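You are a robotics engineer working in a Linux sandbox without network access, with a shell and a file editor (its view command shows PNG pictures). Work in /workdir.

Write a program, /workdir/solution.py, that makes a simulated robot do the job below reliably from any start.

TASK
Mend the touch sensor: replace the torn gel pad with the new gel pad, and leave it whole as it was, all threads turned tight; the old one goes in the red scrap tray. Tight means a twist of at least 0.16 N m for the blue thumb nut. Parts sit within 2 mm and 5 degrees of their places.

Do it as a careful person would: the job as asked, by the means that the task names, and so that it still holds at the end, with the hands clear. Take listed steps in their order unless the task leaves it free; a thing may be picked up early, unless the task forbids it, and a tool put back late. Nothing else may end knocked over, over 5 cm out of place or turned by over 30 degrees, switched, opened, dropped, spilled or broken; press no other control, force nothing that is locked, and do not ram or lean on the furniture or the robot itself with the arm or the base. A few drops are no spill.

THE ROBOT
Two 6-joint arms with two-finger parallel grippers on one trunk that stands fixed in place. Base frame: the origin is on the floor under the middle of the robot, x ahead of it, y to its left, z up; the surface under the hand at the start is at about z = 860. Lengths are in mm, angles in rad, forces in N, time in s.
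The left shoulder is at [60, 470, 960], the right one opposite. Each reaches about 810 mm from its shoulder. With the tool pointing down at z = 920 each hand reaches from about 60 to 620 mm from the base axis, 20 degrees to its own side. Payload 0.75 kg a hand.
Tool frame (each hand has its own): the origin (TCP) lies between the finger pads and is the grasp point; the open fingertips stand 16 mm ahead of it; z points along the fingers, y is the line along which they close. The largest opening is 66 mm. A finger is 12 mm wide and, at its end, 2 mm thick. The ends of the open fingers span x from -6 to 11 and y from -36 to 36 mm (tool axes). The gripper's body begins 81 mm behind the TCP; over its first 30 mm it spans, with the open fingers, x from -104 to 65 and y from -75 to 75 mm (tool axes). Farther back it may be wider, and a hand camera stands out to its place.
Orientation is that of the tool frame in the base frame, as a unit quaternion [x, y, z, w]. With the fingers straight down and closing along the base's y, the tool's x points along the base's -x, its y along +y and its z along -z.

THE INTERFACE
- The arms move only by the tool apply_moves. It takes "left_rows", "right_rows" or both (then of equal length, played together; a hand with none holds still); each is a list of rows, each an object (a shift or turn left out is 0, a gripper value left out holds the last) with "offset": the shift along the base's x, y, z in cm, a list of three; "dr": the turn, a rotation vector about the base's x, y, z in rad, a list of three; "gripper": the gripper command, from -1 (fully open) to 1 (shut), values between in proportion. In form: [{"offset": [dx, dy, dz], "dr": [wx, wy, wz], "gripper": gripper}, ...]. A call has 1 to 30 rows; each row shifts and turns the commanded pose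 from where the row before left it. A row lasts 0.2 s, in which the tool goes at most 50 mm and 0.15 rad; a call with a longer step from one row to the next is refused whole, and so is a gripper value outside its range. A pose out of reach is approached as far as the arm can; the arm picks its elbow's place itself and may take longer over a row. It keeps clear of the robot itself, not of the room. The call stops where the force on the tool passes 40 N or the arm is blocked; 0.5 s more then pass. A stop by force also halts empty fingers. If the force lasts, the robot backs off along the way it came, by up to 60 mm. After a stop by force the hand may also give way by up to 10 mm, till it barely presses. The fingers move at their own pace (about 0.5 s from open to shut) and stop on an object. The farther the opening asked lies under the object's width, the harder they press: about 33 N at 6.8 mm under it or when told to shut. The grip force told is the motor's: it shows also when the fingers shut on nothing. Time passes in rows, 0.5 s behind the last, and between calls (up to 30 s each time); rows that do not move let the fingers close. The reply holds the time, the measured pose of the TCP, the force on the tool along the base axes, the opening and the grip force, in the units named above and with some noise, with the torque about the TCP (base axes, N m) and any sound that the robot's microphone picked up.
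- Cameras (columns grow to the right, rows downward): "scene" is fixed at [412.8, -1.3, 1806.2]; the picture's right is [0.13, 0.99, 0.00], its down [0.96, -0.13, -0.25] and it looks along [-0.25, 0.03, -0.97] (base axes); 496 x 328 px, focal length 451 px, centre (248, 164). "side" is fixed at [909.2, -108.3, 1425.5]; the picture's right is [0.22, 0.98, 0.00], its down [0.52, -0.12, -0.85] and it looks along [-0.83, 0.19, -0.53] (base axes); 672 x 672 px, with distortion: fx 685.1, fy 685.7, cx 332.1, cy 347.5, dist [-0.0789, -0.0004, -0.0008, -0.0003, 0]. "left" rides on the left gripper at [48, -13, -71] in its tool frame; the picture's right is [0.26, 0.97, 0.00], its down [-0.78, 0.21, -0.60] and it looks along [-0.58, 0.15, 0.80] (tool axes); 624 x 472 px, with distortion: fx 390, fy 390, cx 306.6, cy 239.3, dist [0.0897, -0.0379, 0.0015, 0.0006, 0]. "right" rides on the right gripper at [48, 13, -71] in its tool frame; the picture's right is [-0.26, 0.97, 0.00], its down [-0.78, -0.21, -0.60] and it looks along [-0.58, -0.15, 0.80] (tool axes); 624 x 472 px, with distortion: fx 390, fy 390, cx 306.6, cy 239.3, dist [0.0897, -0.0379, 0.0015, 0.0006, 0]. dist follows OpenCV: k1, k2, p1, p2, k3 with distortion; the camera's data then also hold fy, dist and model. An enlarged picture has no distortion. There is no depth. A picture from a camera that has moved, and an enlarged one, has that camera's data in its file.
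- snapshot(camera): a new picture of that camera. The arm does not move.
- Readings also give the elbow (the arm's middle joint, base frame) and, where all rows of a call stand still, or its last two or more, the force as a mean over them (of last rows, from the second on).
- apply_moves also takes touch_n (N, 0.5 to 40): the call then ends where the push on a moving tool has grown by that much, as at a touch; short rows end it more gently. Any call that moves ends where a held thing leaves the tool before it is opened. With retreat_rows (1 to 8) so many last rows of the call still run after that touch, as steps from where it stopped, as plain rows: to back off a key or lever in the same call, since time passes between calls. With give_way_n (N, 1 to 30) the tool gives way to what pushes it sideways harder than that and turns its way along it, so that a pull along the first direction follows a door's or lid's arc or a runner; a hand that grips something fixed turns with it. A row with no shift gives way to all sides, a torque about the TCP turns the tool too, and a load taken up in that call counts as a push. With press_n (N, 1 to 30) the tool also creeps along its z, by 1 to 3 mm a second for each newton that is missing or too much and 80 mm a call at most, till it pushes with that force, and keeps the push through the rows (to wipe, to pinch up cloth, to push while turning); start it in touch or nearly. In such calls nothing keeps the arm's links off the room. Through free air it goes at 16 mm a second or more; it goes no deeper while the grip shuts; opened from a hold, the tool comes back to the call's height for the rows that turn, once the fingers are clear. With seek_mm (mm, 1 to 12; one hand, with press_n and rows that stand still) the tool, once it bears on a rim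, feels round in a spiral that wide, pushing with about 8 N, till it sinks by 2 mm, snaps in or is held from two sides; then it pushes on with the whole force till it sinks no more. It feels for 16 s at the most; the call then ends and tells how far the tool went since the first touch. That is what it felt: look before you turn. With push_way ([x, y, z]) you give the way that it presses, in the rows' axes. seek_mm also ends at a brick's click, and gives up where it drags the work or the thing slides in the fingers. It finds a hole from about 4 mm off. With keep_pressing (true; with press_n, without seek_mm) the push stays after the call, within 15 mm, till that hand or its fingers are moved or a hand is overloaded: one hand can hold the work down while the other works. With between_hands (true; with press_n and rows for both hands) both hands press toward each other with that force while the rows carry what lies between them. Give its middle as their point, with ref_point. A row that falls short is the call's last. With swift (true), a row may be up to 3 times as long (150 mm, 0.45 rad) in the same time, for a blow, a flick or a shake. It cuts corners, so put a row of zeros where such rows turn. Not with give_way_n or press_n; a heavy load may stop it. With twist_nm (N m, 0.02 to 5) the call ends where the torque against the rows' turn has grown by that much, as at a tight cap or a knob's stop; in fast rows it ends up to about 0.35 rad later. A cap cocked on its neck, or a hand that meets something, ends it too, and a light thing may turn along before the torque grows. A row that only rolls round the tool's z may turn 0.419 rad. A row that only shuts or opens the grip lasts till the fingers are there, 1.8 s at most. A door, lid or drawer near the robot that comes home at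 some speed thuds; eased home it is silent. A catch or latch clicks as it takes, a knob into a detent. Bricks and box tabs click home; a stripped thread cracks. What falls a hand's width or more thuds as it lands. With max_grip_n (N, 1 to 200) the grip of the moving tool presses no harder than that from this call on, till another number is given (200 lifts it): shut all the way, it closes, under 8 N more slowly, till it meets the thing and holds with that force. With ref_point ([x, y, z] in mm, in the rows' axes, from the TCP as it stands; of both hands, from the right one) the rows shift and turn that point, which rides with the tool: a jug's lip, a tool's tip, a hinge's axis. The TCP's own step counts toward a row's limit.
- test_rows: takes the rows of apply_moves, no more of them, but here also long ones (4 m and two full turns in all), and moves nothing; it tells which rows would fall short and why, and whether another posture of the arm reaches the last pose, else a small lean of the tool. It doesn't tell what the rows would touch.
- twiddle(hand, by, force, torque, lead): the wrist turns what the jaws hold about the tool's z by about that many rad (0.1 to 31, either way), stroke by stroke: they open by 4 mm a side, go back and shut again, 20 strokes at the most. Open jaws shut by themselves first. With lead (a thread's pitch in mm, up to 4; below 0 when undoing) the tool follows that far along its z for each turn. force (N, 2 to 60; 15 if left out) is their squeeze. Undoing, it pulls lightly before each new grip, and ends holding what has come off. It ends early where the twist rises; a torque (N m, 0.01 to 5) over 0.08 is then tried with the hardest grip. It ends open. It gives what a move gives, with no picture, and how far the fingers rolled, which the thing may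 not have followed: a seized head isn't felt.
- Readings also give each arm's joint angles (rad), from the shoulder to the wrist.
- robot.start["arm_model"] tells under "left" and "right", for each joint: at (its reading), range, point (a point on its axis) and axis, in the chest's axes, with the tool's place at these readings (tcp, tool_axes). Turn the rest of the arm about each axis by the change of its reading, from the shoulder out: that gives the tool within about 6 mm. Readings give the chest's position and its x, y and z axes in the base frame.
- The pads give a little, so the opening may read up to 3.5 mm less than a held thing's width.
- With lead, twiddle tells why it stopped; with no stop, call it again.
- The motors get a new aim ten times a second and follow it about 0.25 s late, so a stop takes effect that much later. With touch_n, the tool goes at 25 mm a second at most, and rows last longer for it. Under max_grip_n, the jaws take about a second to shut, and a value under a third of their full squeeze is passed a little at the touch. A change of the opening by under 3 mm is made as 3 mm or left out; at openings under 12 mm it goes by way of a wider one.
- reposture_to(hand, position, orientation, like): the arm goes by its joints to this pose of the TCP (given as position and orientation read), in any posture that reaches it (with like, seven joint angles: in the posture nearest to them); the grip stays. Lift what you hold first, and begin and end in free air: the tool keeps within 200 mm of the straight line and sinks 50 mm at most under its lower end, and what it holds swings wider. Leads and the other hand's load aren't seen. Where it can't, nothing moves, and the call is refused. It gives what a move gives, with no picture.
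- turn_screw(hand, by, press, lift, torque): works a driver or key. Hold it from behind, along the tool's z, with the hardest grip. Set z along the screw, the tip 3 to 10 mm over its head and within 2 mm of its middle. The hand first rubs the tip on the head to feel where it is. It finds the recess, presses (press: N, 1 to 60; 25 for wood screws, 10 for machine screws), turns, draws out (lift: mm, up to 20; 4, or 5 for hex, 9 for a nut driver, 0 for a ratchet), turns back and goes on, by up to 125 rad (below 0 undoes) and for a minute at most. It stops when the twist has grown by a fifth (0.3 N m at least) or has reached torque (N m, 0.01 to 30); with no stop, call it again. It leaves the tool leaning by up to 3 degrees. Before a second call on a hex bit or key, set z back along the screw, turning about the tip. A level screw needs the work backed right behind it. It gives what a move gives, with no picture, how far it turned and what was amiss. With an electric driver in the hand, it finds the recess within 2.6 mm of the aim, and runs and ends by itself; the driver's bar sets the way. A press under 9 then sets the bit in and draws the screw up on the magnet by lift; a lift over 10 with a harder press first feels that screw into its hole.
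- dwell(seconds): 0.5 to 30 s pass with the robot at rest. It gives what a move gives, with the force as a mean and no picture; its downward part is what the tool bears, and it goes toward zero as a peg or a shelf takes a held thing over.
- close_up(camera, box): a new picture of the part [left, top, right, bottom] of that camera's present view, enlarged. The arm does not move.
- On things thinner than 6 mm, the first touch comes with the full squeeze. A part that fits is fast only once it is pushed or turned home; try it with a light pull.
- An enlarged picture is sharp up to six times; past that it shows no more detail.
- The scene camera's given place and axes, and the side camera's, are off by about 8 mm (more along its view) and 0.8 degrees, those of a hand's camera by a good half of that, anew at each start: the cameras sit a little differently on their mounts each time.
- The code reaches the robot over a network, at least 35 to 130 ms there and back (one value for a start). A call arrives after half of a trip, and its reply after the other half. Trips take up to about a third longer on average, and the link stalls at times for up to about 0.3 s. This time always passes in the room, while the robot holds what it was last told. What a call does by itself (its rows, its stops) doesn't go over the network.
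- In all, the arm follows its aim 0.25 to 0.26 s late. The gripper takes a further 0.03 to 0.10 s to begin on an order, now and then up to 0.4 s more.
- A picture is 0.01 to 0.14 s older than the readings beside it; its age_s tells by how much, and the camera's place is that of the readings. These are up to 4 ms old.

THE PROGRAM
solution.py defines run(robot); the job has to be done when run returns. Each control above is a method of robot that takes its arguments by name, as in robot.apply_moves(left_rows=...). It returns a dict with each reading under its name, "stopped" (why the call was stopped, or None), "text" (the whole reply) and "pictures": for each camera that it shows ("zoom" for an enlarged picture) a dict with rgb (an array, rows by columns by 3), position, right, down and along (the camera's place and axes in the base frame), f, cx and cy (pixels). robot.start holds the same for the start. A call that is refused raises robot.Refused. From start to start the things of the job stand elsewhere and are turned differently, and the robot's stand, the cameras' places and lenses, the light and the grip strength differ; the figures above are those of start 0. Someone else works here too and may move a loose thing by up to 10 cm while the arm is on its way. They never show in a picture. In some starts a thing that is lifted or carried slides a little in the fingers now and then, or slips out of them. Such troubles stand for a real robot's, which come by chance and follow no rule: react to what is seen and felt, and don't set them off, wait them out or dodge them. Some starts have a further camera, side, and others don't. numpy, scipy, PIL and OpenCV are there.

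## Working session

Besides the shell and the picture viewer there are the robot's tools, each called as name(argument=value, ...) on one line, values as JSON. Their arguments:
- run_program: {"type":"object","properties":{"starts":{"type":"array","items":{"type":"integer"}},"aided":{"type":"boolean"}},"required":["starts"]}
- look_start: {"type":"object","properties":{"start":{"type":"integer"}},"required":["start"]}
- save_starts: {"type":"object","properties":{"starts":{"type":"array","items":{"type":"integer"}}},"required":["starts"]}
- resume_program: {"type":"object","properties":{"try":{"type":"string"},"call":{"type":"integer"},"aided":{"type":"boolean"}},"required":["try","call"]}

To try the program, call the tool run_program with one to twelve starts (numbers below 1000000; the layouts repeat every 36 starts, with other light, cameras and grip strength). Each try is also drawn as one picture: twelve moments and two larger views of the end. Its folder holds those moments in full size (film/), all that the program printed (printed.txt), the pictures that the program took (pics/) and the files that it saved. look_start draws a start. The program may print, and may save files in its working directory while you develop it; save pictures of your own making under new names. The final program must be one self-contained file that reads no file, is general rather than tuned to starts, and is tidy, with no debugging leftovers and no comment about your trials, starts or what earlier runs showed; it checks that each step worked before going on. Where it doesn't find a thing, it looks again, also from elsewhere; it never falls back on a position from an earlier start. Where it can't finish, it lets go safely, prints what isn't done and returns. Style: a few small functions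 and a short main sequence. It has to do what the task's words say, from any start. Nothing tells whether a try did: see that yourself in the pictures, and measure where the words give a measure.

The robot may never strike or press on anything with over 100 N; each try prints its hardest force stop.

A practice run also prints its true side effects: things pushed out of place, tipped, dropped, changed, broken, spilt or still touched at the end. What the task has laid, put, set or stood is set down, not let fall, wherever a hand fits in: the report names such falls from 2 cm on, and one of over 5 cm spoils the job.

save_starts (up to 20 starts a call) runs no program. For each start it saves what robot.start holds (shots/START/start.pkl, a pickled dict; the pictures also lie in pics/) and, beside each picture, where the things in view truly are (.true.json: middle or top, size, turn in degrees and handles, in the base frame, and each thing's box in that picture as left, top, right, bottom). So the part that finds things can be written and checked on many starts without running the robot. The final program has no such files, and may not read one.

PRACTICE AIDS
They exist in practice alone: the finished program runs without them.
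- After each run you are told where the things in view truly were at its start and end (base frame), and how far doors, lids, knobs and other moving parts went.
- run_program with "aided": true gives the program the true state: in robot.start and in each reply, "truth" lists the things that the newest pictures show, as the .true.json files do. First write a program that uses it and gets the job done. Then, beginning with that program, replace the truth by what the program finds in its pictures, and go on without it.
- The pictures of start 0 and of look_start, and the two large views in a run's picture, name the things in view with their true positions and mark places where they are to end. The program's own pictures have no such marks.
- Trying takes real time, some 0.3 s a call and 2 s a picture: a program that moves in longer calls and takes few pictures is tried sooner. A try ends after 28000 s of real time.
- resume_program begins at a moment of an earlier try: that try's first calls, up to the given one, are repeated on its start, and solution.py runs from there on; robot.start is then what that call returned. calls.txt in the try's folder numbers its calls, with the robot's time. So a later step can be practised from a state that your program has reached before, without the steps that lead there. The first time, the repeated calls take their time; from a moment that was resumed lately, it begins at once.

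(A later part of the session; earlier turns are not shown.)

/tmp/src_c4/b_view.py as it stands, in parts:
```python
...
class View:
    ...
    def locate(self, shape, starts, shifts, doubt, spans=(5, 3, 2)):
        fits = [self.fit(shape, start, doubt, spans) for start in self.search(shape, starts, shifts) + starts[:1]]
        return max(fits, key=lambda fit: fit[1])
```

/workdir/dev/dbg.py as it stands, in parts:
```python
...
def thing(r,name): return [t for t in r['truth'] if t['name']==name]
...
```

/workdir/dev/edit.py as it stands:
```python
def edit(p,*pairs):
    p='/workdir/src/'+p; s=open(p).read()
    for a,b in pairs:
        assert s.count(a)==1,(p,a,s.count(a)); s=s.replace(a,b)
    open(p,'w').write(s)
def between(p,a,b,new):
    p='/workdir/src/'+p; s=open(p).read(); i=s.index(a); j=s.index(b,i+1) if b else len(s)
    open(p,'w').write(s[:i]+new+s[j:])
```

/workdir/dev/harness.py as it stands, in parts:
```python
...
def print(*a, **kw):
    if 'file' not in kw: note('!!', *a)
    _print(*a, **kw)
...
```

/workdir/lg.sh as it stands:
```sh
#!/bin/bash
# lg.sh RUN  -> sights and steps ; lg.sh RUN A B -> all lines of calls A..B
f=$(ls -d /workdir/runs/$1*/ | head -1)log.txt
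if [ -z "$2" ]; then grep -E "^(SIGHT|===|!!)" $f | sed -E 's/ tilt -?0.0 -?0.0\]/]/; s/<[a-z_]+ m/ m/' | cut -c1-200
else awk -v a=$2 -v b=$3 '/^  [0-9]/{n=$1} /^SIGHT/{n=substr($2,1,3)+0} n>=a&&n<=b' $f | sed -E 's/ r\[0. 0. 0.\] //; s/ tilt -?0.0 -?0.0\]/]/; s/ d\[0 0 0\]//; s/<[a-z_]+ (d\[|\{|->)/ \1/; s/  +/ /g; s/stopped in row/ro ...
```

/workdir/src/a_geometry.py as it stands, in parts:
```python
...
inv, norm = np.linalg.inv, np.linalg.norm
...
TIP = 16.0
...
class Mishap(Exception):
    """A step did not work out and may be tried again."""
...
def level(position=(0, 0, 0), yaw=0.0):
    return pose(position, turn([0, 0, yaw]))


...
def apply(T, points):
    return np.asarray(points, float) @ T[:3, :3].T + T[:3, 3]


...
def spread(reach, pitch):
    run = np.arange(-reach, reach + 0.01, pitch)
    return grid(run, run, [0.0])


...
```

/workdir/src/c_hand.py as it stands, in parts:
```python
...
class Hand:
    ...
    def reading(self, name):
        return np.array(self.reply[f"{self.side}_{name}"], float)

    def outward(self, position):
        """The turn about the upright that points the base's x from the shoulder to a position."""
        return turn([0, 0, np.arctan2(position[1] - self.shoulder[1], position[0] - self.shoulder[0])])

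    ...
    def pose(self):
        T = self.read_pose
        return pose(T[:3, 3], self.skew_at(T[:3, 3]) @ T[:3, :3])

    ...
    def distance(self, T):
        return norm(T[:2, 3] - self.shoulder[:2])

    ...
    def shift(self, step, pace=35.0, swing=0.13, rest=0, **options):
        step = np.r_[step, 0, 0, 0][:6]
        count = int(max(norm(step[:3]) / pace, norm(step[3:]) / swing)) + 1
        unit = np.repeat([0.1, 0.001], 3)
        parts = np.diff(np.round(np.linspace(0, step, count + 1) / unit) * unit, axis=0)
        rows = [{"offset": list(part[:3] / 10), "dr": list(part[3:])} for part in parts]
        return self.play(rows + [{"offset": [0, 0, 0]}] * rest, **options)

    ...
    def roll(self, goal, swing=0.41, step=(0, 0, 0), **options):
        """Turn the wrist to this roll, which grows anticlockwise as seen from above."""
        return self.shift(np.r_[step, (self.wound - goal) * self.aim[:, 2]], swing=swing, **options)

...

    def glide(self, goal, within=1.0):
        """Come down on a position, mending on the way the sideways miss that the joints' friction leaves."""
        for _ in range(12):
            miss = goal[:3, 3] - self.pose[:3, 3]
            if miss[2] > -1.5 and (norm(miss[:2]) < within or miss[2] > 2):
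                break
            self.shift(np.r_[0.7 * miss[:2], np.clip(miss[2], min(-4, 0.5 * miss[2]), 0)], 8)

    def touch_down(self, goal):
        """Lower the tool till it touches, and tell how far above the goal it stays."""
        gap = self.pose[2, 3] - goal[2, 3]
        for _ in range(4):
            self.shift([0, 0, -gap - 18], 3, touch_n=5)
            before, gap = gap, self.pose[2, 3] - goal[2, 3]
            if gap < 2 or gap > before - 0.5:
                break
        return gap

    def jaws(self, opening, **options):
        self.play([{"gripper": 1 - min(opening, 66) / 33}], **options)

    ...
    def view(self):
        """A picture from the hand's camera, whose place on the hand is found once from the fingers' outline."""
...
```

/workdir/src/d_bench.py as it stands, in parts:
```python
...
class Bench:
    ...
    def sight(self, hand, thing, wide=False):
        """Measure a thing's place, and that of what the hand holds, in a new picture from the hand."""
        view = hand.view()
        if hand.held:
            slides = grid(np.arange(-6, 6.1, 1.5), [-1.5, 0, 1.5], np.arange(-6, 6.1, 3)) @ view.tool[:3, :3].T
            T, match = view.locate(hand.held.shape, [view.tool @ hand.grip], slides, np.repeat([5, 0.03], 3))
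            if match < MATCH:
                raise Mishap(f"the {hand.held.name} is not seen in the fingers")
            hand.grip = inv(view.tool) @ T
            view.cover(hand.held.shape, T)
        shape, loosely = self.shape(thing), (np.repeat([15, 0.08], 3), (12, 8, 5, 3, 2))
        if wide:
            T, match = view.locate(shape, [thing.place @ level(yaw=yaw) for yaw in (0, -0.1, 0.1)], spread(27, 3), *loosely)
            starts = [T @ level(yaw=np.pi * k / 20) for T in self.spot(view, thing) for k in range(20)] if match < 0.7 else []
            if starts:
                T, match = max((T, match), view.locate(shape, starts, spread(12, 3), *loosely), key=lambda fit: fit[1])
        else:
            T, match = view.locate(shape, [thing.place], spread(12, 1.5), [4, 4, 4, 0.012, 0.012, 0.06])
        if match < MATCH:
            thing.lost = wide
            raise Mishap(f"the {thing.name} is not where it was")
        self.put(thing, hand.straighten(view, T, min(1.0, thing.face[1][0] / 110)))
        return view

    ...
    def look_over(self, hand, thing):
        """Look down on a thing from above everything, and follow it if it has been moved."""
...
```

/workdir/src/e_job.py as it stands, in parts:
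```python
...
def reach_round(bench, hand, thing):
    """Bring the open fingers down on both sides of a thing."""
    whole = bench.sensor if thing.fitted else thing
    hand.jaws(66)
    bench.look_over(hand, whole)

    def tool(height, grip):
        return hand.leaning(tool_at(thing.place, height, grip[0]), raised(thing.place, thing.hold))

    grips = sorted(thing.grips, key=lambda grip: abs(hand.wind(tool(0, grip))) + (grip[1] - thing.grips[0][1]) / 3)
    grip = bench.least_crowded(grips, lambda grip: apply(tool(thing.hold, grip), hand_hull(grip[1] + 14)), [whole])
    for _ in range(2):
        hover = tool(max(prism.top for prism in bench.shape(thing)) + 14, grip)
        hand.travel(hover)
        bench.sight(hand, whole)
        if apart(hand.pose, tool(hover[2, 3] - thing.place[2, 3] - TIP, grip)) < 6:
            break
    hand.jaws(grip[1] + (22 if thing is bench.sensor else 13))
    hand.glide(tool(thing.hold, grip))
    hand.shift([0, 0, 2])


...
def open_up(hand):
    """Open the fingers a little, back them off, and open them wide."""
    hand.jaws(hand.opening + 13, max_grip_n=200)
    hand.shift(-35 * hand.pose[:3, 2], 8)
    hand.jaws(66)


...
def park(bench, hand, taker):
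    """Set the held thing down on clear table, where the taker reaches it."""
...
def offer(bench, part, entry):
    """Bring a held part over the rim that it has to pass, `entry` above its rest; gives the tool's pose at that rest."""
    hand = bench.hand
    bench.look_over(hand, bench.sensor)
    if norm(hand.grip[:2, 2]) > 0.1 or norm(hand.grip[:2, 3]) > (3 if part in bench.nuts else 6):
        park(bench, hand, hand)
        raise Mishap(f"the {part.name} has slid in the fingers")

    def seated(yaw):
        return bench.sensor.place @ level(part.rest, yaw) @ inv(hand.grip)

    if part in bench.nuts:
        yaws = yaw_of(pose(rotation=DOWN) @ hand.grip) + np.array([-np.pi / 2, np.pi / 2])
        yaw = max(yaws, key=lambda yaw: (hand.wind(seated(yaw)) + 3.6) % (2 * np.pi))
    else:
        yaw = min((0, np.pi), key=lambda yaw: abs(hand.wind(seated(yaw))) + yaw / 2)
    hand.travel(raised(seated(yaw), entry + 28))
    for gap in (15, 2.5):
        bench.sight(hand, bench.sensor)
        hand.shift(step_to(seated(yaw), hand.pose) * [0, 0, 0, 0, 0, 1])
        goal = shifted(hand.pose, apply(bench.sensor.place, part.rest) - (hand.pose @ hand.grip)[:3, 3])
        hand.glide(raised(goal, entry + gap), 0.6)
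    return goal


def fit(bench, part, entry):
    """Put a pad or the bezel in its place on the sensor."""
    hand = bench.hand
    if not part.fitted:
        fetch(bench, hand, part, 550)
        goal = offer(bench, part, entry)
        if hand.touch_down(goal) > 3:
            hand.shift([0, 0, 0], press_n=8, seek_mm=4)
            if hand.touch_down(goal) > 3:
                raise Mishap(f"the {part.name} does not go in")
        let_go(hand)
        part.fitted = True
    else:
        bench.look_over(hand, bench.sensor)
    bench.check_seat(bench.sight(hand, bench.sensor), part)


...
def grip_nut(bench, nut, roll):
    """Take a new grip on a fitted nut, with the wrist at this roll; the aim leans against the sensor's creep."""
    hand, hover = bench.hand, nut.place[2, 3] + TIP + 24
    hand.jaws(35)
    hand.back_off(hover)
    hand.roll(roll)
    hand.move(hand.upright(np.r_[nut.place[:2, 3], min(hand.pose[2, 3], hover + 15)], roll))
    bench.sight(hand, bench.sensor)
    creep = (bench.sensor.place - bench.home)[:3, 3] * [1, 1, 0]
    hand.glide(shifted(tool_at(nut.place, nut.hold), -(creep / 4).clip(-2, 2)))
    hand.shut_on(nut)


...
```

```bash
cd /workdir; ./lg.sh 023_start21 | grep -v "grip_nut" | sed -E 's/ skew \[([^]]*)\]/ sk[\1]/; s/  +/ /g' | cut -c1-175; ./lg.sh 023_start21 655 692 215 | grep -v glide
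```

```text
=== STEP 0 find the things (call 0)
=== STEP 1 undo the first nut (call 5)
SIGHT 008_sensor look_over<pull_near m [0.97, 0.96] [439.6 49.3 0.8 yaw 114.9] moved [-6.5 -6.7 0.8] sk[ 2.7 0.2 -0. ]
SIGHT 011_sensor look_over<reach_round m [0.96] [439.9 49.5 1.4 yaw 114.8] moved [0.3 0.2 0.6] sk[2.9 0.1 0. ]
SIGHT 015_sensor reach_round<slide_sensor m [0.95] [441.4 47.8 1.7 yaw 114.9] moved [ 1.5 -1.7 0.3] sk[ 2.5 0.2 -0. ]
SIGHT 031_sensor look_over<pull_near m [0.88] [376.1 121.6 1.6 yaw 114.7] moved [-3.3 2.2 -0.1] sk[2.8 0.2 0. ]
SIGHT 128_nut set_down<park m [0.97] [404.1 252.2 0.6 yaw -32.0] moved [ 1.7 -0.1 -2. ] sk[ 2.6 0.7 -0. ]
=== STEP 2 undo the second nut (call 128)
SIGHT 132_sensor look_over<pull_near m [0.83] [377.4 121.3 2.0 yaw 114.8] moved [ 0.9 4.4 -0. ] sk[3. 0. 0.]
SIGHT 244_nut set_down<park m [0.97] [452.0 252.6 0.7 yaw -34.5] moved [-0.3 1.4 0.3] sk[ 3.1 0.8 -0. ]
=== STEP 3 take the bezel off (call 244)
SIGHT 249_sensor look_over<reach_round m [0.82] [376.9 120.0 1.6 yaw 115.3] moved [-3.3 3.1 0.2] sk[3.1 0.1 0. ]
SIGHT 253_sensor reach_round<take m [0.83] [378.9 118.0 2.0 yaw 115.8] moved [ 2. -2. 0.3] sk[2.4 0.1 0. ]
SIGHT 272_bezel set_down<park m [0.97] [392.7 311.5 0.0 yaw 154.9] moved [-1.2 -0.4 -3.2] sk[ 1.4 0.5 -0. ]
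=== STEP 4 put the torn pad in the tray (call 272)
SIGHT 277_sensor look_over<reach_round m [0.84] [375.4 119.3 2.3 yaw 114.9] moved [-3.5 1.3 0.3] sk[2.6 0.2 0. ]
SIGHT 281_sensor reach_round<take m [0.85] [378.3 118.0 2.2 yaw 115.3] moved [ 2.8 -1.4 -0.1] sk[2. 0.3 0. ]
SIGHT 299_torn_pad set_down<park m [0.86] [394.6 -15.6 3.3 yaw 124.7] moved [ 2.1 -2.7 -1.2] sk[ 2.2 0.4 -0. ]
SIGHT 304_torn_pad look_over<reach_round m [0.98, 0.94] [409.5 -18.0 -4.2 yaw 124.6] moved [14.9 -2.4 -7.5] sk[ 2. -0.1 -0. ]
SIGHT 308_torn_pad reach_round<take m [0.59] [400.1 -14.0 -5.6 yaw 125.8] moved [-9.5 4. -1.4] sk[ 2. 0.1 -0. ]
SIGHT 310_torn_pad reach_round<take m [0.67] [400.0 -13.1 -4.6 yaw 125.7] moved [-0.1 1. 1. ] sk[ 2.1 0.5 -0. ]
SIGHT 323_tray look_over<scrap m [0.56, 0.9] [434.7 -140.4 -2.5 yaw 63.7] moved [-3.5 -7.2 -2.5] sk[ 8.4 -0.7 0. ] grip [-1.8 0.2 24.3] tilt [-2.2 -1.1]
SIGHT 334_torn_pad set_down<scrap m [0.93] [435.4 -138.8 4.4 yaw 40.6] moved [ 2.6 2.3 -3.7] sk[ 8.1 -0.2 0. ]
=== STEP 5 fit the new pad (call 334)
SIGHT 340_new_pad look_over<reach_round m [0.38, 0.9] [436.6 177.4 2.4 yaw 116.7] moved [-0.5 -4.3 2.4] sk[ 2.1 0.8 -0. ]
SIGHT 344_new_pad reach_round<take m [0.92] [433.3 178.3 2.0 yaw 116.9] moved [-3.3 0.9 -0.4] sk[ 2.1 0.5 -0. ]
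SIGHT 356_sensor look_over<offer m [0.75, 0.97] [377.1 119.5 1.5 yaw 115.2] moved [-1.2 1.6 -0.7] sk[2.4 0.1 0. ] grip [-1.4 -0.1 26.2] tilt [-0.4 -0. ]
SIGHT 359_sensor offer<fit m [0.79, 0.89] [376.1 118.0 1.2 yaw 115.3] moved [-1. -1.5 -0.2] sk[2.4 0.2 0. ] grip [-1.2 -0.1 26.3] tilt [-0.8 0.2]
SIGHT 364_sensor offer<fit m [0.82, 0.9] [376.2 117.9 1.1 yaw 115.5] moved [ 0.1 -0.1 -0.1] sk[2.4 0.2 0. ] grip [-1.1 -0.1 26.2] tilt [-1. 0.2]
SIGHT 373_sensor fit<attempt m [0.83] [375.9 117.9 1.9 yaw 115.3] moved [-0.3 0. 0.7] sk[2.2 0.2 0. ]
SIGHT 373_seat new pad m 0.85 off [0.2 0.4 1.2] tilt [-0.4 0.3]
=== STEP 6 put the bezel on (call 373)
SIGHT 378_bezel look_over<reach_round m [0.79] [395.8 308.9 -0.4 yaw 154.3] moved [ 3. -2.6 -0.5] sk[2.4 0.2 0. ]
SIGHT 382_bezel reach_round<take m [0.99] [392.7 311.5 0.1 yaw 155.0] moved [-3.1 2.6 0.5] sk[ 1.9 0.4 -0. ]
SIGHT 394_sensor look_over<offer m [0.85, 0.91] [376.6 119.6 1.6 yaw 115.1] moved [ 0.7 1.7 -0.3] sk[2.3 0.1 0. ] grip [-1. 0.3 21.8] tilt [-0.9 -0.4]
SIGHT 397_sensor offer<fit m [0.96, 0.92] [378.6 117.8 1.5 yaw 115.0] moved [ 2.1 -1.8 -0.1] sk[2.1 0.3 0. ] grip [-0.5 0. 20.7] tilt [-1.7 -0.4]
SIGHT 403_sensor offer<fit m [0.95, 0.89] [378.1 117.8 1.5 yaw 115.1] moved [-0.5 -0.1 0. ] sk[1.9 0.3 0. ] grip [-0.5 0. 20.7] tilt [-1.8 -0.1]
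SIGHT 414_sensor fit<attempt m [0.87] [376.7 120.3 1.7 yaw 116.7] moved [-1.5 2.5 0.2] sk[2. 0.3 0. ]
SIGHT 414_seat bezel m 0.91 off [0.4 0.1 0.4] tilt [-0.1 -0.5]
=== STEP 7 put the first nut on (call 414)
SIGHT 419_nut look_over<reach_round m [0.88] [405.7 248.5 -0.9 yaw -37.5] moved [ 1.7 -3.6 -1.5] sk[2.4 0.2 0. ]
SIGHT 423_nut reach_round<take m [0.97] [404.2 251.7 0.6 yaw -37.5] moved [-1.5 3.2 1.5] sk[2.4 0.2 0. ]
SIGHT 435_sensor look_over<offer m [0.99, 0.83] [374.5 123.3 -0.1 yaw 116.4] moved [-2.2 3.1 -1.8] sk[ 2.6 0.9 -0. ] grip [ 0.4 0.1 20.9] tilt [-3.1 0.7]
SIGHT 437_sensor offer<start_nut m [0.99, 0.76] [372.3 120.8 1.0 yaw 116.2] moved [-2.2 -2.5 1.1] sk[ 2.1 0.3 -0. ] grip [ 0.7 0.1 20.6] tilt [-3.7 0.7]
SIGHT 443_sensor offer<start_nut m [0.97, 0.75] [372.1 120.4 3.1 yaw 116.1] moved [-0.1 -0.4 2.1] sk[ 2.3 1.2 -0. ] grip [ 0.5 0.2 20.9] tilt [-3.6 0.5]
=== STEP 8 put the second nut on (call 455)
SIGHT 459_nut look_over<reach_round m [0.96] [446.7 253.1 -2.1 yaw -34.4] moved [-5.2 0.5 -2.8] sk[ 2.2 1. -0. ]
SIGHT 463_nut reach_round<take m [0.97] [451.6 252.0 0.5 yaw -35.1] moved [ 4.9 -1.1 2.6] sk[ 2.2 1. -0. ]
SIGHT 465_nut reach_round<take m [0.99] [451.5 251.8 0.7 yaw -36.2] moved [-0.1 -0.1 0.2] sk[ 2.2 1. -0. ]
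SIGHT 477_sensor look_over<offer m [1.0, 0.77] [375.2 121.9 1.8 yaw 115.9] moved [ 3.1 1.5 -1.3] sk[2.5 0.1 0. ] grip [-1.5 0.2 21.2] tilt [1.2 0.2]
SIGHT 479_sensor offer<start_nut m [0.96, 0.67] [375.2 121.9 1.0 yaw 115.2] moved [ 0. -0. -0.9] sk[ 2.5 0.8 -0. ] grip [-1.6 0.4 21.5] tilt [ 1. -0.3]
SIGHT 485_sensor offer<start_nut m [0.97, 0.78] [375.7 121.1 0.8 yaw 115.4] moved [ 0.5 -0.8 -0.2] sk[ 2.4 1. -0. ] grip [-1.6 0.4 21.5] tilt [ 0.8 -0.5]
=== STEP 9 run the nuts down (call 496)
SIGHT 499_sensor look_over<pull_near m [0.78] [373.9 121.8 1.6 yaw 116.0] moved [-1.8 0.7 0.9] sk[2.6 0.3 0. ]
=== STEP 10 tighten the nuts (call 663)
SIGHT 667_sensor look_over<pull_near m [0.7] [357.6 119.2 1.4 yaw 105.2] moved [ 3.3 2.4 -1.7] sk[2.5 0.3 0. ]
=== STEP 11 put the sensor back (call 693)
SIGHT 698_sensor look_over<reach_round m [0.88] [356.9 121.0 1.2 yaw 105.0] moved [-1.2 1.9 0. ] sk[2.7 0.3 0. ]
SIGHT 702_sensor reach_round<slide_sensor m [0.81] [356.1 117.0 2.2 yaw 105.0] moved [-0.7 -4. 1. ] sk[ 2.2 0.8 -0. ]
!! The sensor is mended.
=== END (call 714)
!! LOOSEN -0.31 -0.30 -0.28 -0.28 -0.24 -0.20 grip 32.6
!! Traceback (most recent call last):
 659 t893 l jaws<shut_on<grip_nut{'max_grip_n': 200} -> p[369.1 77.6 82.3] z[-1.2 -2.7] q2.50 f[-0.2 0.7 4.7] tz0.01 w21.2 g33.3 
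 660 t896 l roll<stroke d[0. 0. 0.] r[ -2.2 -7.8 -194.9] {'twist_nm': 0.14} -> p[368.1 74.3 81.7] z[-0.5 -1.3] q-0.88 f[ 2. -3. 5.3] tz0.09 w21.2 g33.1 
 661 t897 l jaws<open_up<run_down{'max_grip_n': 200} -> p[367.5 76.5 79.1] z[-0.8 -0.8] q-0.89 f[ 1.5 -1.2 1.6] tz0.02 w34.4 g0.0 
 662 t898 l open_up<run_down d[ 0.1 -1.1 35. ] -> p[367.4 77.2 108.9] z[-1.3 -0.3] q-0.89 f[-3.2 3.7 -2.4] tz0.04 w34.4 g0.2 
 663 t900 l jaws<open_up -> p[367.6 77.2 109.2] z[-1.3 -0.3] q-0.89 f[-2.4 2.4 -1.1] tz0.02 w66.0 g0.0 
=== STEP 10 tighten the nuts (call 663)
 664 t901 l move<rise d[ 0. 0. 21.8] r[ 2. 0.6 -0.1] -> p[367.9 76.2 136.1] z[-1.3 1.1] q-0.89 f[-5.2 7. -1.7] tz0.01 w66.0 g0.1 
 665 t903 l roll<travel d[0. 0. 0.] r[ 2.7 0.6 119.6] -> p[368.4 75.1 134.4] z[-3. 0.7] q1.19 f[-0.7 -0.5 0.9] tz0.01 w66.0 g0.0 
 666 t904 l move<travel d[-38.2 34.9 3.7] r[-2.3 -0.6 -1.3] -> p[331.4 109.7 132. ] z[-2.9 -0.8] q1.18 f[ 5.4 -5.6 1. ] tz0.02 w66.0 g0.0 
SIGHT 667_sensor look_over<pull_near<tighten m [0.7] [357.6 119.2 1.4 yaw 105.2] moved [ 3.3 2.4 -1.7] skew [2.5 0.3 0. ]
 668 t906 l jaws<grip_nut -> p[331.2 109.8 132.1] z[-2.8 -0.7] q1.18 f[ 4.7 -6.2 1. ] tz0.00 w35.2 g0.1 
 669 t906 l roll<grip_nut d[0. 0. 0.] r[ -0.1 -0.5 -10.2] -> p[331.2 109.9 132.2] z[-2.7 -0.9] q1.00 f[ 2.3 -1.3 -0.6] tz0.02 w35.2 g0.1 
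 670 t908 l move<grip_nut d[ 37.7 -32.2 -17.8] r[ 0.7 1.1 -0.1] -> p[366.5 78.3 121.3] z[-3.1 -0.8] q0.98 f[-6. 6.1 -1.7] tz0.03 w35.2 g0.1 
SIGHT 671_sensor grip_nut<tighten<attempt m [0.6] [355.7 117.9 2.5 yaw 105.6] moved [-1.9 -1.3 1.1] skew [ 1.9 0.6 -0. ]
 676 t913 l jaws<shut_on<grip_nut{'max_grip_n': 200} -> p[366.8 76.5 82.8] z[-3. -1.1] q0.98 f[-3.9 3.1 1.5] tz-0.01 w19.6 g33.0 
 677 t922 l roll<stroke d[0. 0. 0.] r[ -3.5 -3.6 -113.1] {'twist_nm': 0.28} -> p[368.1 77.4 82. ] z[-1.9 -0.2] q-0.87 f[-2.6 3.2 -3.9] tz-0.07 w20.0 g33.1 row 27 the torque grew by the amount asked; the commanded po
 678 t923 l jaws<grip_nut -> p[367.9 77.6 82.1] z[-2. -0.1] q-0.86 f[-2.5 3.8 -1.1] tz-0.01 w34.8 g0.1 
 679 t925 l back_off<grip_nut d[ 0. 0. 30.4] -> p[367.8 78.3 104.7] z[-2.4 0.2] q-0.85 f[-0.9 1.4 -2.3] tz0.03 w34.8 g0.0 
 680 t926 l roll<grip_nut d[0. 0. 0.] r[ 3.5 0.4 106.2] -> p[368.9 78.4 114.7] z[-1.8 1.6] q1.00 f[-3.7 4. -2.3] tz-0.02 w34.8 g0.0 
 681 t928 l move<grip_nut d[-24.8 80.9 0. ] r[-1.4 -0.8 4.3] -> p[344.4 156.4 110.3] z[-1.5 1. ] q1.01 f[ 4.6 -5. 1.9] tz0.04 w34.8 g0.1 
SIGHT 682_sensor grip_nut<tighten<attempt m [0.73] [358.1 119.1 1.1 yaw 105.7] moved [ 2.4 1.2 -1.3] skew [ 2. 0.9 -0. ]
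 689 t934 l jaws<shut_on<grip_nut{'max_grip_n': 200} -> p[345.8 160.1 80.2] z[-0.6 -0.2] q1.00 f[ 1.3 -1.5 2.3] tz-0.05 w20.0 g32.9 
 690 t940 l roll<stroke d[0. 0. 0.] r[ -2. -3.4 -114.4] {'twist_nm': 0.28} -> p[346.5 161.4 79.8] z[-0.5 -0.9] q0.32 f[-0.6 1.4 3.3] tz-0.11 w20.0 g32.6 row 11 the torque grew by the amount asked; the commanded pose
 691 t941 l jaws<open_up<tighten{'max_grip_n': 200} -> p[346.5 161.4 79.8] z[-0.6 -0.9] q0.32 f[-0.4 -0.1 -0.1] tz-0.03 w32.8 g0.0 
 692 t942 l open_up<tighten d[-0.2 -0.7 35. ] -> p[346.3 161.7 104.9] z[-1.4 -0. ] q0.33 f[ 1. -1.2 -3.1] tz0.00 w32.8 g0.0 
```

```bash
cd /workdir; python3 - <<'EOF'
import sys; sys.path.insert(0,'dev')
from edit import *
between('c_hand.py','    def glide(','    def touch_down(','''    def glide(self, goal, within=1.0):
        """Come down on a position, mending on the way the sideways miss that the joints' friction leaves."""
        spare = self.pose[2, 3] - goal[2, 3] + 30
        for _ in range(12):
            miss = goal[:3, 3] - self.pose[:3, 3]
            if miss[2] > -1.5 and (norm(miss[:2]) < within or miss[2] > 2):
                break
            sag = 2 * max(0, -miss @ self.outward(goal[:3, 3])[:, 0])  # an inward step makes the arm sink
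            drop = np.clip(-miss[2] - sag, 0, max(4, -miss[2] / 2))
            spare -= drop
            if spare < 0:
                raise Mishap(f"something is in the way of the {self.side} hand")
            self.shift(np.r_[0.7 * miss[:2], -drop], 8)

''')
edit('d_bench.py',('''            T, match = view.locate(shape, [thing.place], spread(12, 1.5), [4, 4, 4, 0.012, 0.012, 0.06])''',
'''            T, match = view.locate(shape, starts, spread(12, 1.5), [4, 4, 4, 0.012, 0.012, 0.06])'''),
('''        if wide:
            T, match = view.locate(shape, [thing.place @ level(yaw=yaw) for yaw in (0, -0.1, 0.1)], spread(27, 3), *loosely)
''','''        starts = [thing.place @ level(yaw=yaw) for yaw in (0, -0.08, 0.08)]
        if wide:
            T, match = view.locate(shape, starts, spread(27, 3), *loosely)
'''))
edit('e_job.py',('''    hand.jaws(66)
    bench.look_over(hand, whole)
''','''    hand.jaws(66)
    if hand.mount is None:  # only a large thing shows a hand's skew
        bench.look_over(hand, min(bench.sensor, bench.tray, key=lambda large: hand.distance(large.place)))
    bench.look_over(hand, whole)
'''),
('''    if norm(hand.grip[:2, 2]) > 0.1 or norm(hand.grip[:2, 3]) > (3 if part in bench.nuts else 6):
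''','''    slide = hand.grip[:3, 3] - [0, 0, part.hold + TIP]
    if norm(hand.grip[:2, 2]) > 0.12 or norm(slide[:2]) > (3 if part in bench.nuts else 6) or abs(slide[2]) > 4:
'''),
('''            if hand.touch_down(goal) > 3:
                raise Mishap(f"the {part.name} does not go in")
''','''            if hand.touch_down(goal) > 3:
                park(bench, hand, hand)
                raise Mishap(f"the {part.name} does not go in")
'''),
('''    creep = (bench.sensor.place - bench.home)[:3, 3] * [1, 1, 0]
''','''    creep = (nut.place[:3, 3] - apply(bench.home, nut.rest)) * [1, 1, 0]
'''))
EOF
cat > dev/x_loosen.py <<'EOF'
def probe(bench):
    hand = bench.hand
    for nut in bench.nuts:
        grip_nut(bench, nut, 0); out = []; q0 = hand.wound
        for k in range(3):
            hand.roll(q0 + .09 * (k + 1), swing=.1, rest=2); out.append(f"{hand.reading('wrist_torque')[2]:.2f}")
        print('LOOSEN', ' '.join(out), 'grip', hand.reading('finger_force'), 'turns', round(nut.turns, 2))
    open_up(hand)
_plan = plan
plan = lambda bench: _plan(bench)[:-1] + [('probe', probe)] + _plan(bench)[-1:]
EOF
./build.sh None None dev/x_loosen.py
```

```text
1109 solution.py
```

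run_program(starts=[39,50,70,48])

```text
start 39: the program ran to its end; ended at 1015 s after 786 calls; force stops 0; side effects: none; picture: runs/025_start39/film.png
truly, at the start (base frame, mm): sensor body middle [449.0, 93.0, 900.0], turned -116.0 degrees; gel pad middle [413.0, 250.0, 873.0], turned 38.0 degrees; bezel middle [449.0, 93.0, 930.0], turned -116.0 degrees; blue thumb nut middle [468.0, 131.0, 940.0], turned -116.0 degrees; blue thumb nut middle [430.0, 54.0, 940.0], turned -116.0 degrees; torn gel pad middle [449.0, 93.0, 923.0], turned -116.0 degrees; red scrap tray top [346.0, -80.0, 864.0], turned -111.0 degrees; scrap tray middle [346.0, -80.0, 873.0], turned -111.0 degrees; kitchen scale tare button middle [557.0, -42.0, 879.0], slid to -0.0 (shut 0.0, open 2.0); rubber stamp middle [590.0, 200.0, 899.0], turned -82.0 degrees; ink pad middle [590.0, 340.0, 866.0], turned -94.0 degrees; kitchen scale middle [645.0, 10.0, 869.0], turned -92.0 degrees
truly, at the end (base frame, mm): sensor body middle [426.0, 116.0, 900.0], turned -113.0 degrees; gel pad middle [427.0, 116.0, 923.0], turned 67.0 degrees; bezel middle [427.0, 116.0, 930.0], turned -113.0 degrees; blue thumb nut middle [443.0, 155.0, 940.0], turned 52.0 degrees; blue thumb nut middle [410.0, 76.0, 940.0], turned -146.0 degrees; torn gel pad middle [341.0, -85.0, 877.0], turned -64.0 degrees; red scrap tray top [346.0, -80.0, 864.0], turned -111.0 degrees; spray trigger middle [543.0, -562.0, 1060.0], turned to -0.0 degrees (shut 0.0, open 17.0); spray head middle [543.0, -586.0, 988.0], turned -90.0 degrees; spray bottle middle [543.0, -600.0, 959.0], turned -90.0 degrees; stapler arm middle [601.0, 530.0, 901.0], turned to -0.0 degrees (shut 0.0, open 9.0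)
truly, parts that move: kitchen scale tare button slides from 0 (shut) to 2 (open) mm: -0 at the start, -0 to -0 on the way, -0 at the end; stapler arm turns from 0 (shut) to 9 (open) degrees: -0 at the start, -0 to -0 on the way, -0 at the end; label printer switch turns from -10 (shut) to 10 (open) degrees: -10 at the start, -10 to -10 on the way, -10 at the end; print key slides from 0 (shut) to 2 (open) mm: -0 at the start, -0 to -0 on the way, -0 at the end; spray trigger turns from 0 (shut) to 17 (open) degrees: -0 at the start, -0 to -0 on the way, -0 at the end
Trouble: the left hand stopped in row 7 (left hand): the held thing left the tool; the commanded pose is now the measured one
Trouble: the left hand stopped in row 5 (left hand): the held thing left the tool; the commanded pose is now the measured one
Trouble: the bezel is not where it was
LOOSEN -0.32 -0.30 -0.25 grip 32.5 turns -0.19
LOOSEN 0.00 -0.06 -0.08 grip 33.2 turns -0.1
The sensor is mended.

start 50: the program ran to its end; ended at 778 s after 587 calls; force stops 0; side effects: none; picture: runs/025_start50/film.png
truly, at the start (base frame, mm): sensor body middle [408.0, -62.0, 900.0], turned -109.0 degrees; gel pad middle [437.0, 70.0, 873.0], turned -79.0 degrees; bezel middle [408.0, -62.0, 930.0], turned -109.0 degrees; blue thumb nut middle [422.0, -22.0, 940.0], turned -109.0 degrees; blue thumb nut middle [393.0, -103.0, 940.0], turned -109.0 degrees; torn gel pad middle [408.0, -62.0, 923.0], turned -109.0 degrees; red scrap tray top [431.0, -269.0, 864.0], turned -105.0 degrees; scrap tray middle [431.0, -269.0, 873.0], turned -105.0 degrees; kitchen scale tare button middle [607.0, -192.0, 879.0], slid to -0.0 (shut 0.0, open 2.0); kitchen scale middle [695.0, -140.0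, 869.0], turned -92.0 degrees; rubber stamp middle [640.0, 50.0, 899.0], turned -82.0 degrees; notepad middle [700.0, -370.0, 864.0], turned -87.0 degrees
truly, at the end (base frame, mm): sensor body middle [367.0, -105.0, 900.0], turned -106.0 degrees; gel pad middle [501.0, -351.0, 873.0], turned 18.0 degrees; bezel middle [406.0, -371.0, 864.0], turned -117.0 degrees; blue thumb nut middle [353.0, -339.0, 866.0], turned -143.0 degrees; blue thumb nut middle [510.0, -289.0, 866.0], turned -160.0 degrees; torn gel pad middle [436.0, -260.0, 877.0], turned -148.0 degrees; red scrap tray top [435.0, -263.0, 864.0], turned -105.0 degrees; scrap tray middle [435.0, -263.0, 873.0], turned -105.0 degrees; spray trigger middle [593.0, -712.0, 1060.0], turned to -0.0 degrees (shut 0.0, open 17.0); spray head middle [593.0, -736.0, 988.0], turned -90.0 degrees
truly, parts that move: kitchen scale tare button slides from 0 (shut) to 2 (open) mm: -0 at the start, -0 to -0 on the way, -0 at the end; stapler arm turns from 0 (shut) to 9 (open) degrees: -0 at the start, -0 to -0 on the way, -0 at the end; spray trigger turns from 0 (shut) to 17 (open) degrees: -0 at the start, -0 to -0 on the way, -0 at the end
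Trouble: something is in the way of the bezel
Trouble: something is in the way of the bezel
Trouble: something is in the way of the bezel
Trouble: the new pad does not sit in its place
Trouble: the new pad has slid in the fingers
Trouble: the new pad has slid in the fingers
Trouble: the new pad has slid in the fingers
Trouble: the new pad has slid in the fingers
Not done: fit the new pad

start 70: the program ran to its end; ended at 938 s after 744 calls; force stops 0; side effects: none; picture: runs/025_start70/film.png
truly, at the start (base frame, mm): sensor body middle [313.0, 227.0, 900.0], turned -114.0 degrees; gel pad middle [427.0, -46.0, 873.0], turned -49.0 degrees; bezel middle [313.0, 227.0, 930.0], turned -114.0 degrees; blue thumb nut middle [331.0, 266.0, 940.0], turned -114.0 degrees; blue thumb nut middle [295.0, 188.0, 940.0], turned -114.0 degrees; torn gel pad middle [313.0, 227.0, 923.0], turned -114.0 degrees; red scrap tray top [311.0, -14.0, 864.0], turned 74.0 degrees; spray trigger middle [493.0, -612.0, 1060.0], turned to -0.0 degrees (shut 0.0, open 17.0); spray head middle [493.0, -636.0, 988.0], turned -90.0 degrees; spray bottle middle [493.0, -650.0, 959.0], turned -90.0 degrees; ink pad middle [540.0, 290.0, 866.0], turned -94.0 degrees; rubber stamp middle [540.0, 150.0, 899.0], turned -82.0 degrees; stapler arm middle [551.0, 480.0, 901.0], turned to -0.0 degrees (shut 0.0, open 9.0); scrap tray middle [311.0, -14.0, 873.0], turned 74.0 degrees; stapler middle [550.0, 480.0, 876.0], turned -15.0 degrees
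truly, at the end (base frame, mm): sensor body middle [312.0, 234.0, 900.0], turned -112.0 degrees; gel pad middle [313.0, 234.0, 923.0], turned -112.0 degrees; bezel middle [313.0, 234.0, 930.0], turned -112.0 degrees; blue thumb nut middle [329.0, 274.0, 940.0], turned -175.0 degrees; blue thumb nut middle [296.0, 194.0, 940.0], turned 124.0 degrees; torn gel pad middle [307.0, -17.0, 877.0], turned -62.0 degrees; red scrap tray top [311.0, -14.0, 864.0], turned 74.0 degrees; spray trigger middle [493.0, -612.0, 1060.0], turned to -0.0 degrees (shut 0.0, open 17.0); spray head middle [493.0, -636.0, 988.0], turned -90.0 degrees; spray bottle middle [493.0, -650.0, 959.0], turned -90.0 degrees; stapler arm middle [551.0, 480.0, 901.0], turned to -0.0 degrees (shut 0.0, open 9.0); stapler middle [550.0, 480.0, 876.0], turned -15.0 degrees; ink pad middle [540.0, 290.0, 866.0], turned -94.0 degrees
truly, parts that move: spray trigger turns from 0 (shut) to 17 (open) degrees: -0 at the start, -0 to -0 on the way, -0 at the end; stapler arm turns from 0 (shut) to 9 (open) degrees: -0 at the start, -0 to -0 on the way, -0 at the end; kitchen scale tare button slides from 0 (shut) to 2 (open) mm: -0 at the start, -0 to -0 on the way, -0 at the end; top drawer cabinet drawer slides from 0 (shut) to 395 (open) mm: 0 at the start, 0 to 0 on the way, 0 at the end
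LOOSEN -0.14 -0.34 -0.30 grip 33.0 turns -0.14
LOOSEN -0.04 -0.02 -0.14 grip 33.0 turns -0.12
The sensor is mended.

start 48: the program ran to its end; ended at 445 s after 354 calls; force stops 0; side effects: none; picture: runs/025_start48/film.png
truly, at the start (base frame, mm): sensor body middle [447.0, 162.0, 900.0], turned -98.0 degrees; gel pad middle [393.0, 307.0, 873.0], turned 132.0 degrees; bezel middle [447.0, 162.0, 930.0], turned -98.0 degrees; blue thumb nut middle [454.0, 205.0, 940.0], turned -98.0 degrees; blue thumb nut middle [441.0, 120.0, 940.0], turned -98.0 degrees; torn gel pad middle [447.0, 162.0, 923.0], turned -98.0 degrees; red scrap tray top [492.0, 14.0, 864.0], turned -95.0 degrees; spray trigger middle [593.0, -562.0, 1060.0], turned to -0.0 degrees (shut 0.0, open 17.0); spray head middle [593.0, -586.0, 988.0], turned -90.0 degrees; scrap tray middle [492.0, 14.0, 873.0], turned -95.0 degrees; rubber stamp middle [640.0, 200.0, 899.0], turned -82.0 degrees; spray bottle middle [593.0, -600.0, 959.0], turned -90.0 degrees; ink pad middle [640.0, 340.0, 866.0], turned -94.0 degrees
truly, at the end (base frame, mm): sensor body middle [436.0, 167.0, 900.0], turned -107.0 degrees; gel pad middle [393.0, 307.0, 873.0], turned 132.0 degrees; bezel middle [520.0, 327.0, 864.0], turned -23.0 degrees; blue thumb nut middle [366.0, 211.0, 866.0], turned -113.0 degrees; blue thumb nut middle [475.0, 291.0, 866.0], turned -93.0 degrees; torn gel pad middle [430.0, 348.0, 873.0], turned -25.0 degrees; red scrap tray top [490.0, 19.0, 864.0], turned -95.0 degrees; spray trigger middle [593.0, -562.0, 1060.0], turned to -0.0 degrees (shut 0.0, open 17.0); spray head middle [593.0, -586.0, 988.0], turned -90.0 degrees; spray bottle middle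 [593.0, -600.0, 959.0], turned -90.0 degrees
truly, parts that move: spray trigger turns from 0 (shut) to 17 (open) degrees: -0 at the start, -0 to -0 on the way, -0 at the end; kitchen scale tare button slides from 0 (shut) to 2 (open) mm: -0 at the start, -0 to -0 on the way, -0 at the end; stapler arm turns from 0 (shut) to 9 (open) degrees: -0 at the start, -0 to -0 on the way, -0 at the end; top drawer cabinet drawer slides from 0 (shut) to 395 (open) mm: 0 at the start, 0 to 0 on the way, 0 at the end
Trouble: something is in the way of the torn pad
Trouble: something is in the way of the left hand
Trouble: something is in the way of the left hand
Trouble: the torn pad is not seen in the fingers
Trouble: the torn pad is not seen in the fingers
Not done: put the torn pad in the tray
```

```bash
cd /workdir; cat > sg.sh <<'EOF'
#!/bin/bash
# sg.sh RUN [FROM TO] -> compact sights, steps and troubles without the nut strokes
./lg.sh $1 | grep -v grip_nut | awk -v a=${2:-0} -v b=${3:-9999} '/^SIGHT/{n=substr($2,1,3)+0} /^===/{n=$NF+0} n>=a&&n<=b' | sed -E 's/ skew \[([^]]*)\]/ sk[\1]/; s/  +/ /g; s/\[ /[/g; s/^SIGHT //; s/ -?0\. ?\]/]/; s/look_over/look/; s/reach_round/rr/g' | cut -c1-175
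EOF
chmod +x sg.sh; ./sg.sh 025_start50 120; ./sg.sh 025_start48 220
```

```text
152_nut set_down<park m [0.99] [508.6 -289.0 -0.3 yaw 26.6] moved [-1.1 -0.7 -1.2] sk[-0.1 -0.2]
=== STEP 2 undo the second nut (call 152)
156_sensor look<pull_near m [0.94] [369.7 -104.0 0.1 yaw 69.3] moved [-3.1 -0.6 0.1] sk[-0.2 -0.3]
255_nut set_down<park m [1.0] [352.7 -338.1 -0.1 yaw 23.3] moved [-2.8 -1.1 -1.2] sk[0.4 0.]
=== STEP 3 take the bezel off (call 255)
260_sensor look<rr m [0.91] [365.6 -103.9 -0.4 yaw 72.4] moved [1.4 -1.5] sk[0. -0.1 0. ]
264_sensor rr<take m [0.81] [366.3 -102.7 -0.4 yaw 72.4] moved [0.7 1.2] sk[0.1 -0.4 0. ]
!! Trouble: something is in the way of the bezel
!! Trouble: something is in the way of the bezel
!! Trouble: something is in the way of the bezel
338_bezel set_down<park m [0.98] [406.3 -371.5 -0.2 yaw 60.5] moved [-0. -1.8 -0.6] sk[-0.4 -0.1]
=== STEP 4 put the torn pad in the tray (call 338)
343_sensor look<rr m [0.87] [366.7 -104.4 0.5 yaw 72.4] moved [0.4 -1.7 0.9] sk[-0.3 -0.1]
347_sensor rr<take m [0.9] [367.2 -103.0 -0.0 yaw 72.3] moved [0.5 1.4 -0.5] sk[0. -0.3]
359_tray look<scrap m [0.75, 0.75] [432.2 -258.4 0.9 yaw 71.6] moved [5.7 -11.6 0.9] sk[2.5 -0.9] grip [2.2 1.2 25.5] tilt [-5.5 -5.5]
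370_torn_pad set_down<scrap m [0.93] [434.4 -258.8 4.5 yaw 29.2] moved [-1.2 0.7 -0.7] sk[1.6 -0.7]
=== STEP 5 fit the new pad (call 370)
376_sensor look<rr m [1.0, 0.96] [377.4 -90.4 -8.6 yaw 77.2] moved [10.2 12.6 -8.6] sk[-0.6 -4.4]
378_new_pad look<rr m [0.98] [443.2 79.3 1.2 yaw 103.3] moved [11. -9.1 1.2] sk[-1. -4.5]
382_new_pad rr<take m [0.89] [443.5 80.7 -0.6 yaw 102.9] moved [0.2 1.4 -1.9] sk[-1.1 -4.3]
401_new_pad set_down<park m [0.96] [368.7 24.8 -1.5 yaw 124.3] moved [0.5 0.2 0.1] sk[-1.6 -4.1]
406_new_pad look<rr m [1.0] [357.9 14.0 0.6 yaw 119.3] moved [-10.7 -10.8 2.1] sk[0.9 -0.6]
410_new_pad rr<take m [0.91] [359.7 12.4 -0.1 yaw 119.6] moved [1.8 -1.6 -0.6] sk[0.7 -0.4]
422_sensor look<offer m [0.83, 0.91] [368.0 -103.6 0.1 yaw 72.3] moved [-9.4 -13.3 8.7] sk[-0.3 -0.2] grip [4.1 1.2 25. ] tilt [-2.9 -5.3]
426_sensor offer<fit m [0.81, 0.8] [367.2 -103.1 -0.1 yaw 72.6] moved [-0.8 0.5 -0.2] sk[-0.1 -0.2] grip [4.3 1.2 24.8] tilt [-3.3 -5.4]
431_sensor offer<fit m [0.76, 0.82] [368.2 -103.1 0.2 yaw 72.8] moved [1. 0. 0.3] sk[-0.1 -0.6] grip [4.4 1.2 24.6] tilt [-3.6 -5.3]
443_sensor fit<attempt m [0.73] [367.4 -104.6 -0.3 yaw 72.2] moved [-0.8 -1.6 -0.5] sk[-0.4 -0.3]
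443_seat new pad m 0.74 off [-0.1 0.6 2.7] tilt [-2. -1.7]
!! Trouble: the new pad does not sit in its place
450_new_pad look<rr m [0.89] [363.7 -105.4 50.5 yaw 72.2] moved [-3.1 -0.9 -1.9] sk[0.8 -0.1]
454_new_pad rr<take m [0.84] [365.9 -104.5 50.3 yaw 72.2] moved [2.1 0.9 -0.2] sk[0.7 -0.1]
467_sensor look<offer m [0.75, 0.94] [366.5 -106.3 0.4 yaw 71.5] moved [-1. -1.6 0.7] sk[-0.1 -0.1] grip [2.7 1.4 25.6] tilt [-4.5 -7.4]
478_new_pad set_down<park m [0.91] [501.5 -350.6 -0.2 yaw -165.1] moved [-0.9 0.2 -0.2] sk[-0.1 -0.1]
!! Trouble: the new pad has slid in the fingers
485_new_pad look<rr m [0.94] [501.5 -351.0 1.2 yaw -165.2] moved [0. -0.3 1.4] sk[-0.1 0.2]
489_new_pad rr<take m [0.98] [501.5 -350.3 -0.4 yaw -165.0] moved [-0.1 0.7 -1.6] sk[-0.1 0.1]
504_sensor look<offer m [0.73, 0.95] [366.7 -106.2 0.4 yaw 71.5] moved [0.2 0. -0.1] sk[-0.2 -0.1] grip [-1.6 1.4 23.7] tilt [-3.2 -7.4]
514_new_pad set_down<park m [0.93] [501.1 -349.7 -0.1 yaw -164.0] moved [-0.7 -0.2 0.1] sk[-0.2 -0.2]
!! Trouble: the new pad has slid in the fingers
521_new_pad look<rr m [0.96] [500.0 -349.4 0.7 yaw -164.2] moved [-1.1 0.3 0.8] sk[-0.2 -0.5]
525_new_pad rr<take m [0.96] [501.6 -349.7 -0.5 yaw -164.0] moved [1.6 -0.3 -1.2] sk[-0.2 -0.4]
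539_sensor look<offer m [0.75, 0.94] [366.6 -106.0 0.3 yaw 71.5] moved [-0.1 0.2] sk[-0.1 -0.2 0. ] grip [0.5 1.4 24.8] tilt [-2.9 -7.1]
550_new_pad set_down<park m [0.93] [500.8 -350.4 -0.0 yaw -164.7] moved [-0.8 -0.2 -0.4] sk[-0.1 -0.1]
!! Trouble: the new pad has slid in the fingers
557_new_pad look<rr m [0.92] [498.9 -350.7 -0.1 yaw -164.4] moved [-1.9 -0.4] sk[-0.2 0. 0. ]
561_new_pad rr<take m [0.98] [501.0 -350.3 -0.5 yaw -164.6] moved [2. 0.5 -0.5] sk[-0.2 0.]
573_sensor look<offer m [0.78, 0.94] [366.7 -106.3 0.3 yaw 71.5] moved [0. -0.3] sk[-0.2 -0.2 0. ] grip [-0.1 1.5 27.3] tilt [-3.1 -7.2]
583_new_pad set_down<park m [0.94] [500.7 -351.4 -0.2 yaw -164.5] moved [-1.9 -1.4 -0.1] sk[-0.2 -0.2]
!! Trouble: the new pad has slid in the fingers
!! Not done: fit the new pad
=== END (call 586)
222_nut set_down<park m [0.97] [366.4 204.7 0.1 yaw -36.1] moved [-0.1 0.7 -0.8] sk[0.5 2.4]
=== STEP 3 take the bezel off (call 222)
227_sensor look<rr m [0.93] [447.1 158.2 0.7 yaw 86.7] moved [-2.8 4.2 0.8] sk[0.5 2.1]
231_sensor rr<take m [0.89] [447.3 154.6 1.2 yaw 86.7] moved [0.2 -3.6 0.5] sk[-0. 2.4]
252_bezel set_down<park m [0.98] [519.9 323.8 -0.1 yaw 162.5] moved [-1.7 -0.5 -1.5] sk[-0.3 2.8]
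=== STEP 4 put the torn pad in the tray (call 252)
257_sensor look<rr m [0.9] [445.7 158.3 1.0 yaw 86.4] moved [-1.6 3.7 -0.2] sk[0.1 2.4]
261_sensor rr<take m [0.94] [447.3 154.4 1.2 yaw 86.5] moved [1.6 -3.9 0.2] sk[-0.2 2.6]
273_tray look<scrap m [0.77, 0.89] [504.8 19.9 -9.1 yaw 88.6] moved [18.1 10.8 -9.1] sk[5.7 3.4 0.1] grip [2.1 0.3 25. ] tilt [0.4 -1.4]
!! Trouble: something is in the way of the torn pad
295_tray look<scrap m [0.83, 0.64, 0.47] [507.4 21.3 -15.2 yaw 87.6] moved [2.6 1.4 -6.1] sk[8.2 4. 0.2] grip [2.7 -0.3 24.5] tilt [-3.2 1.6]
!! Trouble: something is in the way of the left hand
314_tray look<scrap m [0.87, 0.71] [512.8 24.4 -20.6 yaw 86.8] moved [5.4 3.1 -5.4] sk[10.7 4. 0.3] grip [3. -0.4 24.5] tilt [-4. 1.8]
!! Trouble: something is in the way of the left hand
331_tray look<scrap m [0.46] [512.8 24.4 -20.6 yaw 86.8] moved [0. 0.] sk[10.7 4. 0.3] grip [3. -0.4 24.5] tilt [-4. 1.8]
!! Trouble: the torn pad is not seen in the fingers
335_tray look<scrap m [0.47] [512.8 24.4 -20.6 yaw 86.8] moved [0. 0.] sk[10.7 4. 0.3] grip [3. -0.4 24.5] tilt [-4. 1.8]
!! Trouble: the torn pad is not seen in the fingers
!! Not done: put the torn pad in the tray
=== END (call 338)
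352_torn_pad set_down<park m [0.54] [431.0 353.2 3.2 yaw 160.1] moved [-2. 4.2 -0.8] sk[10. 3.6 0.3]
```

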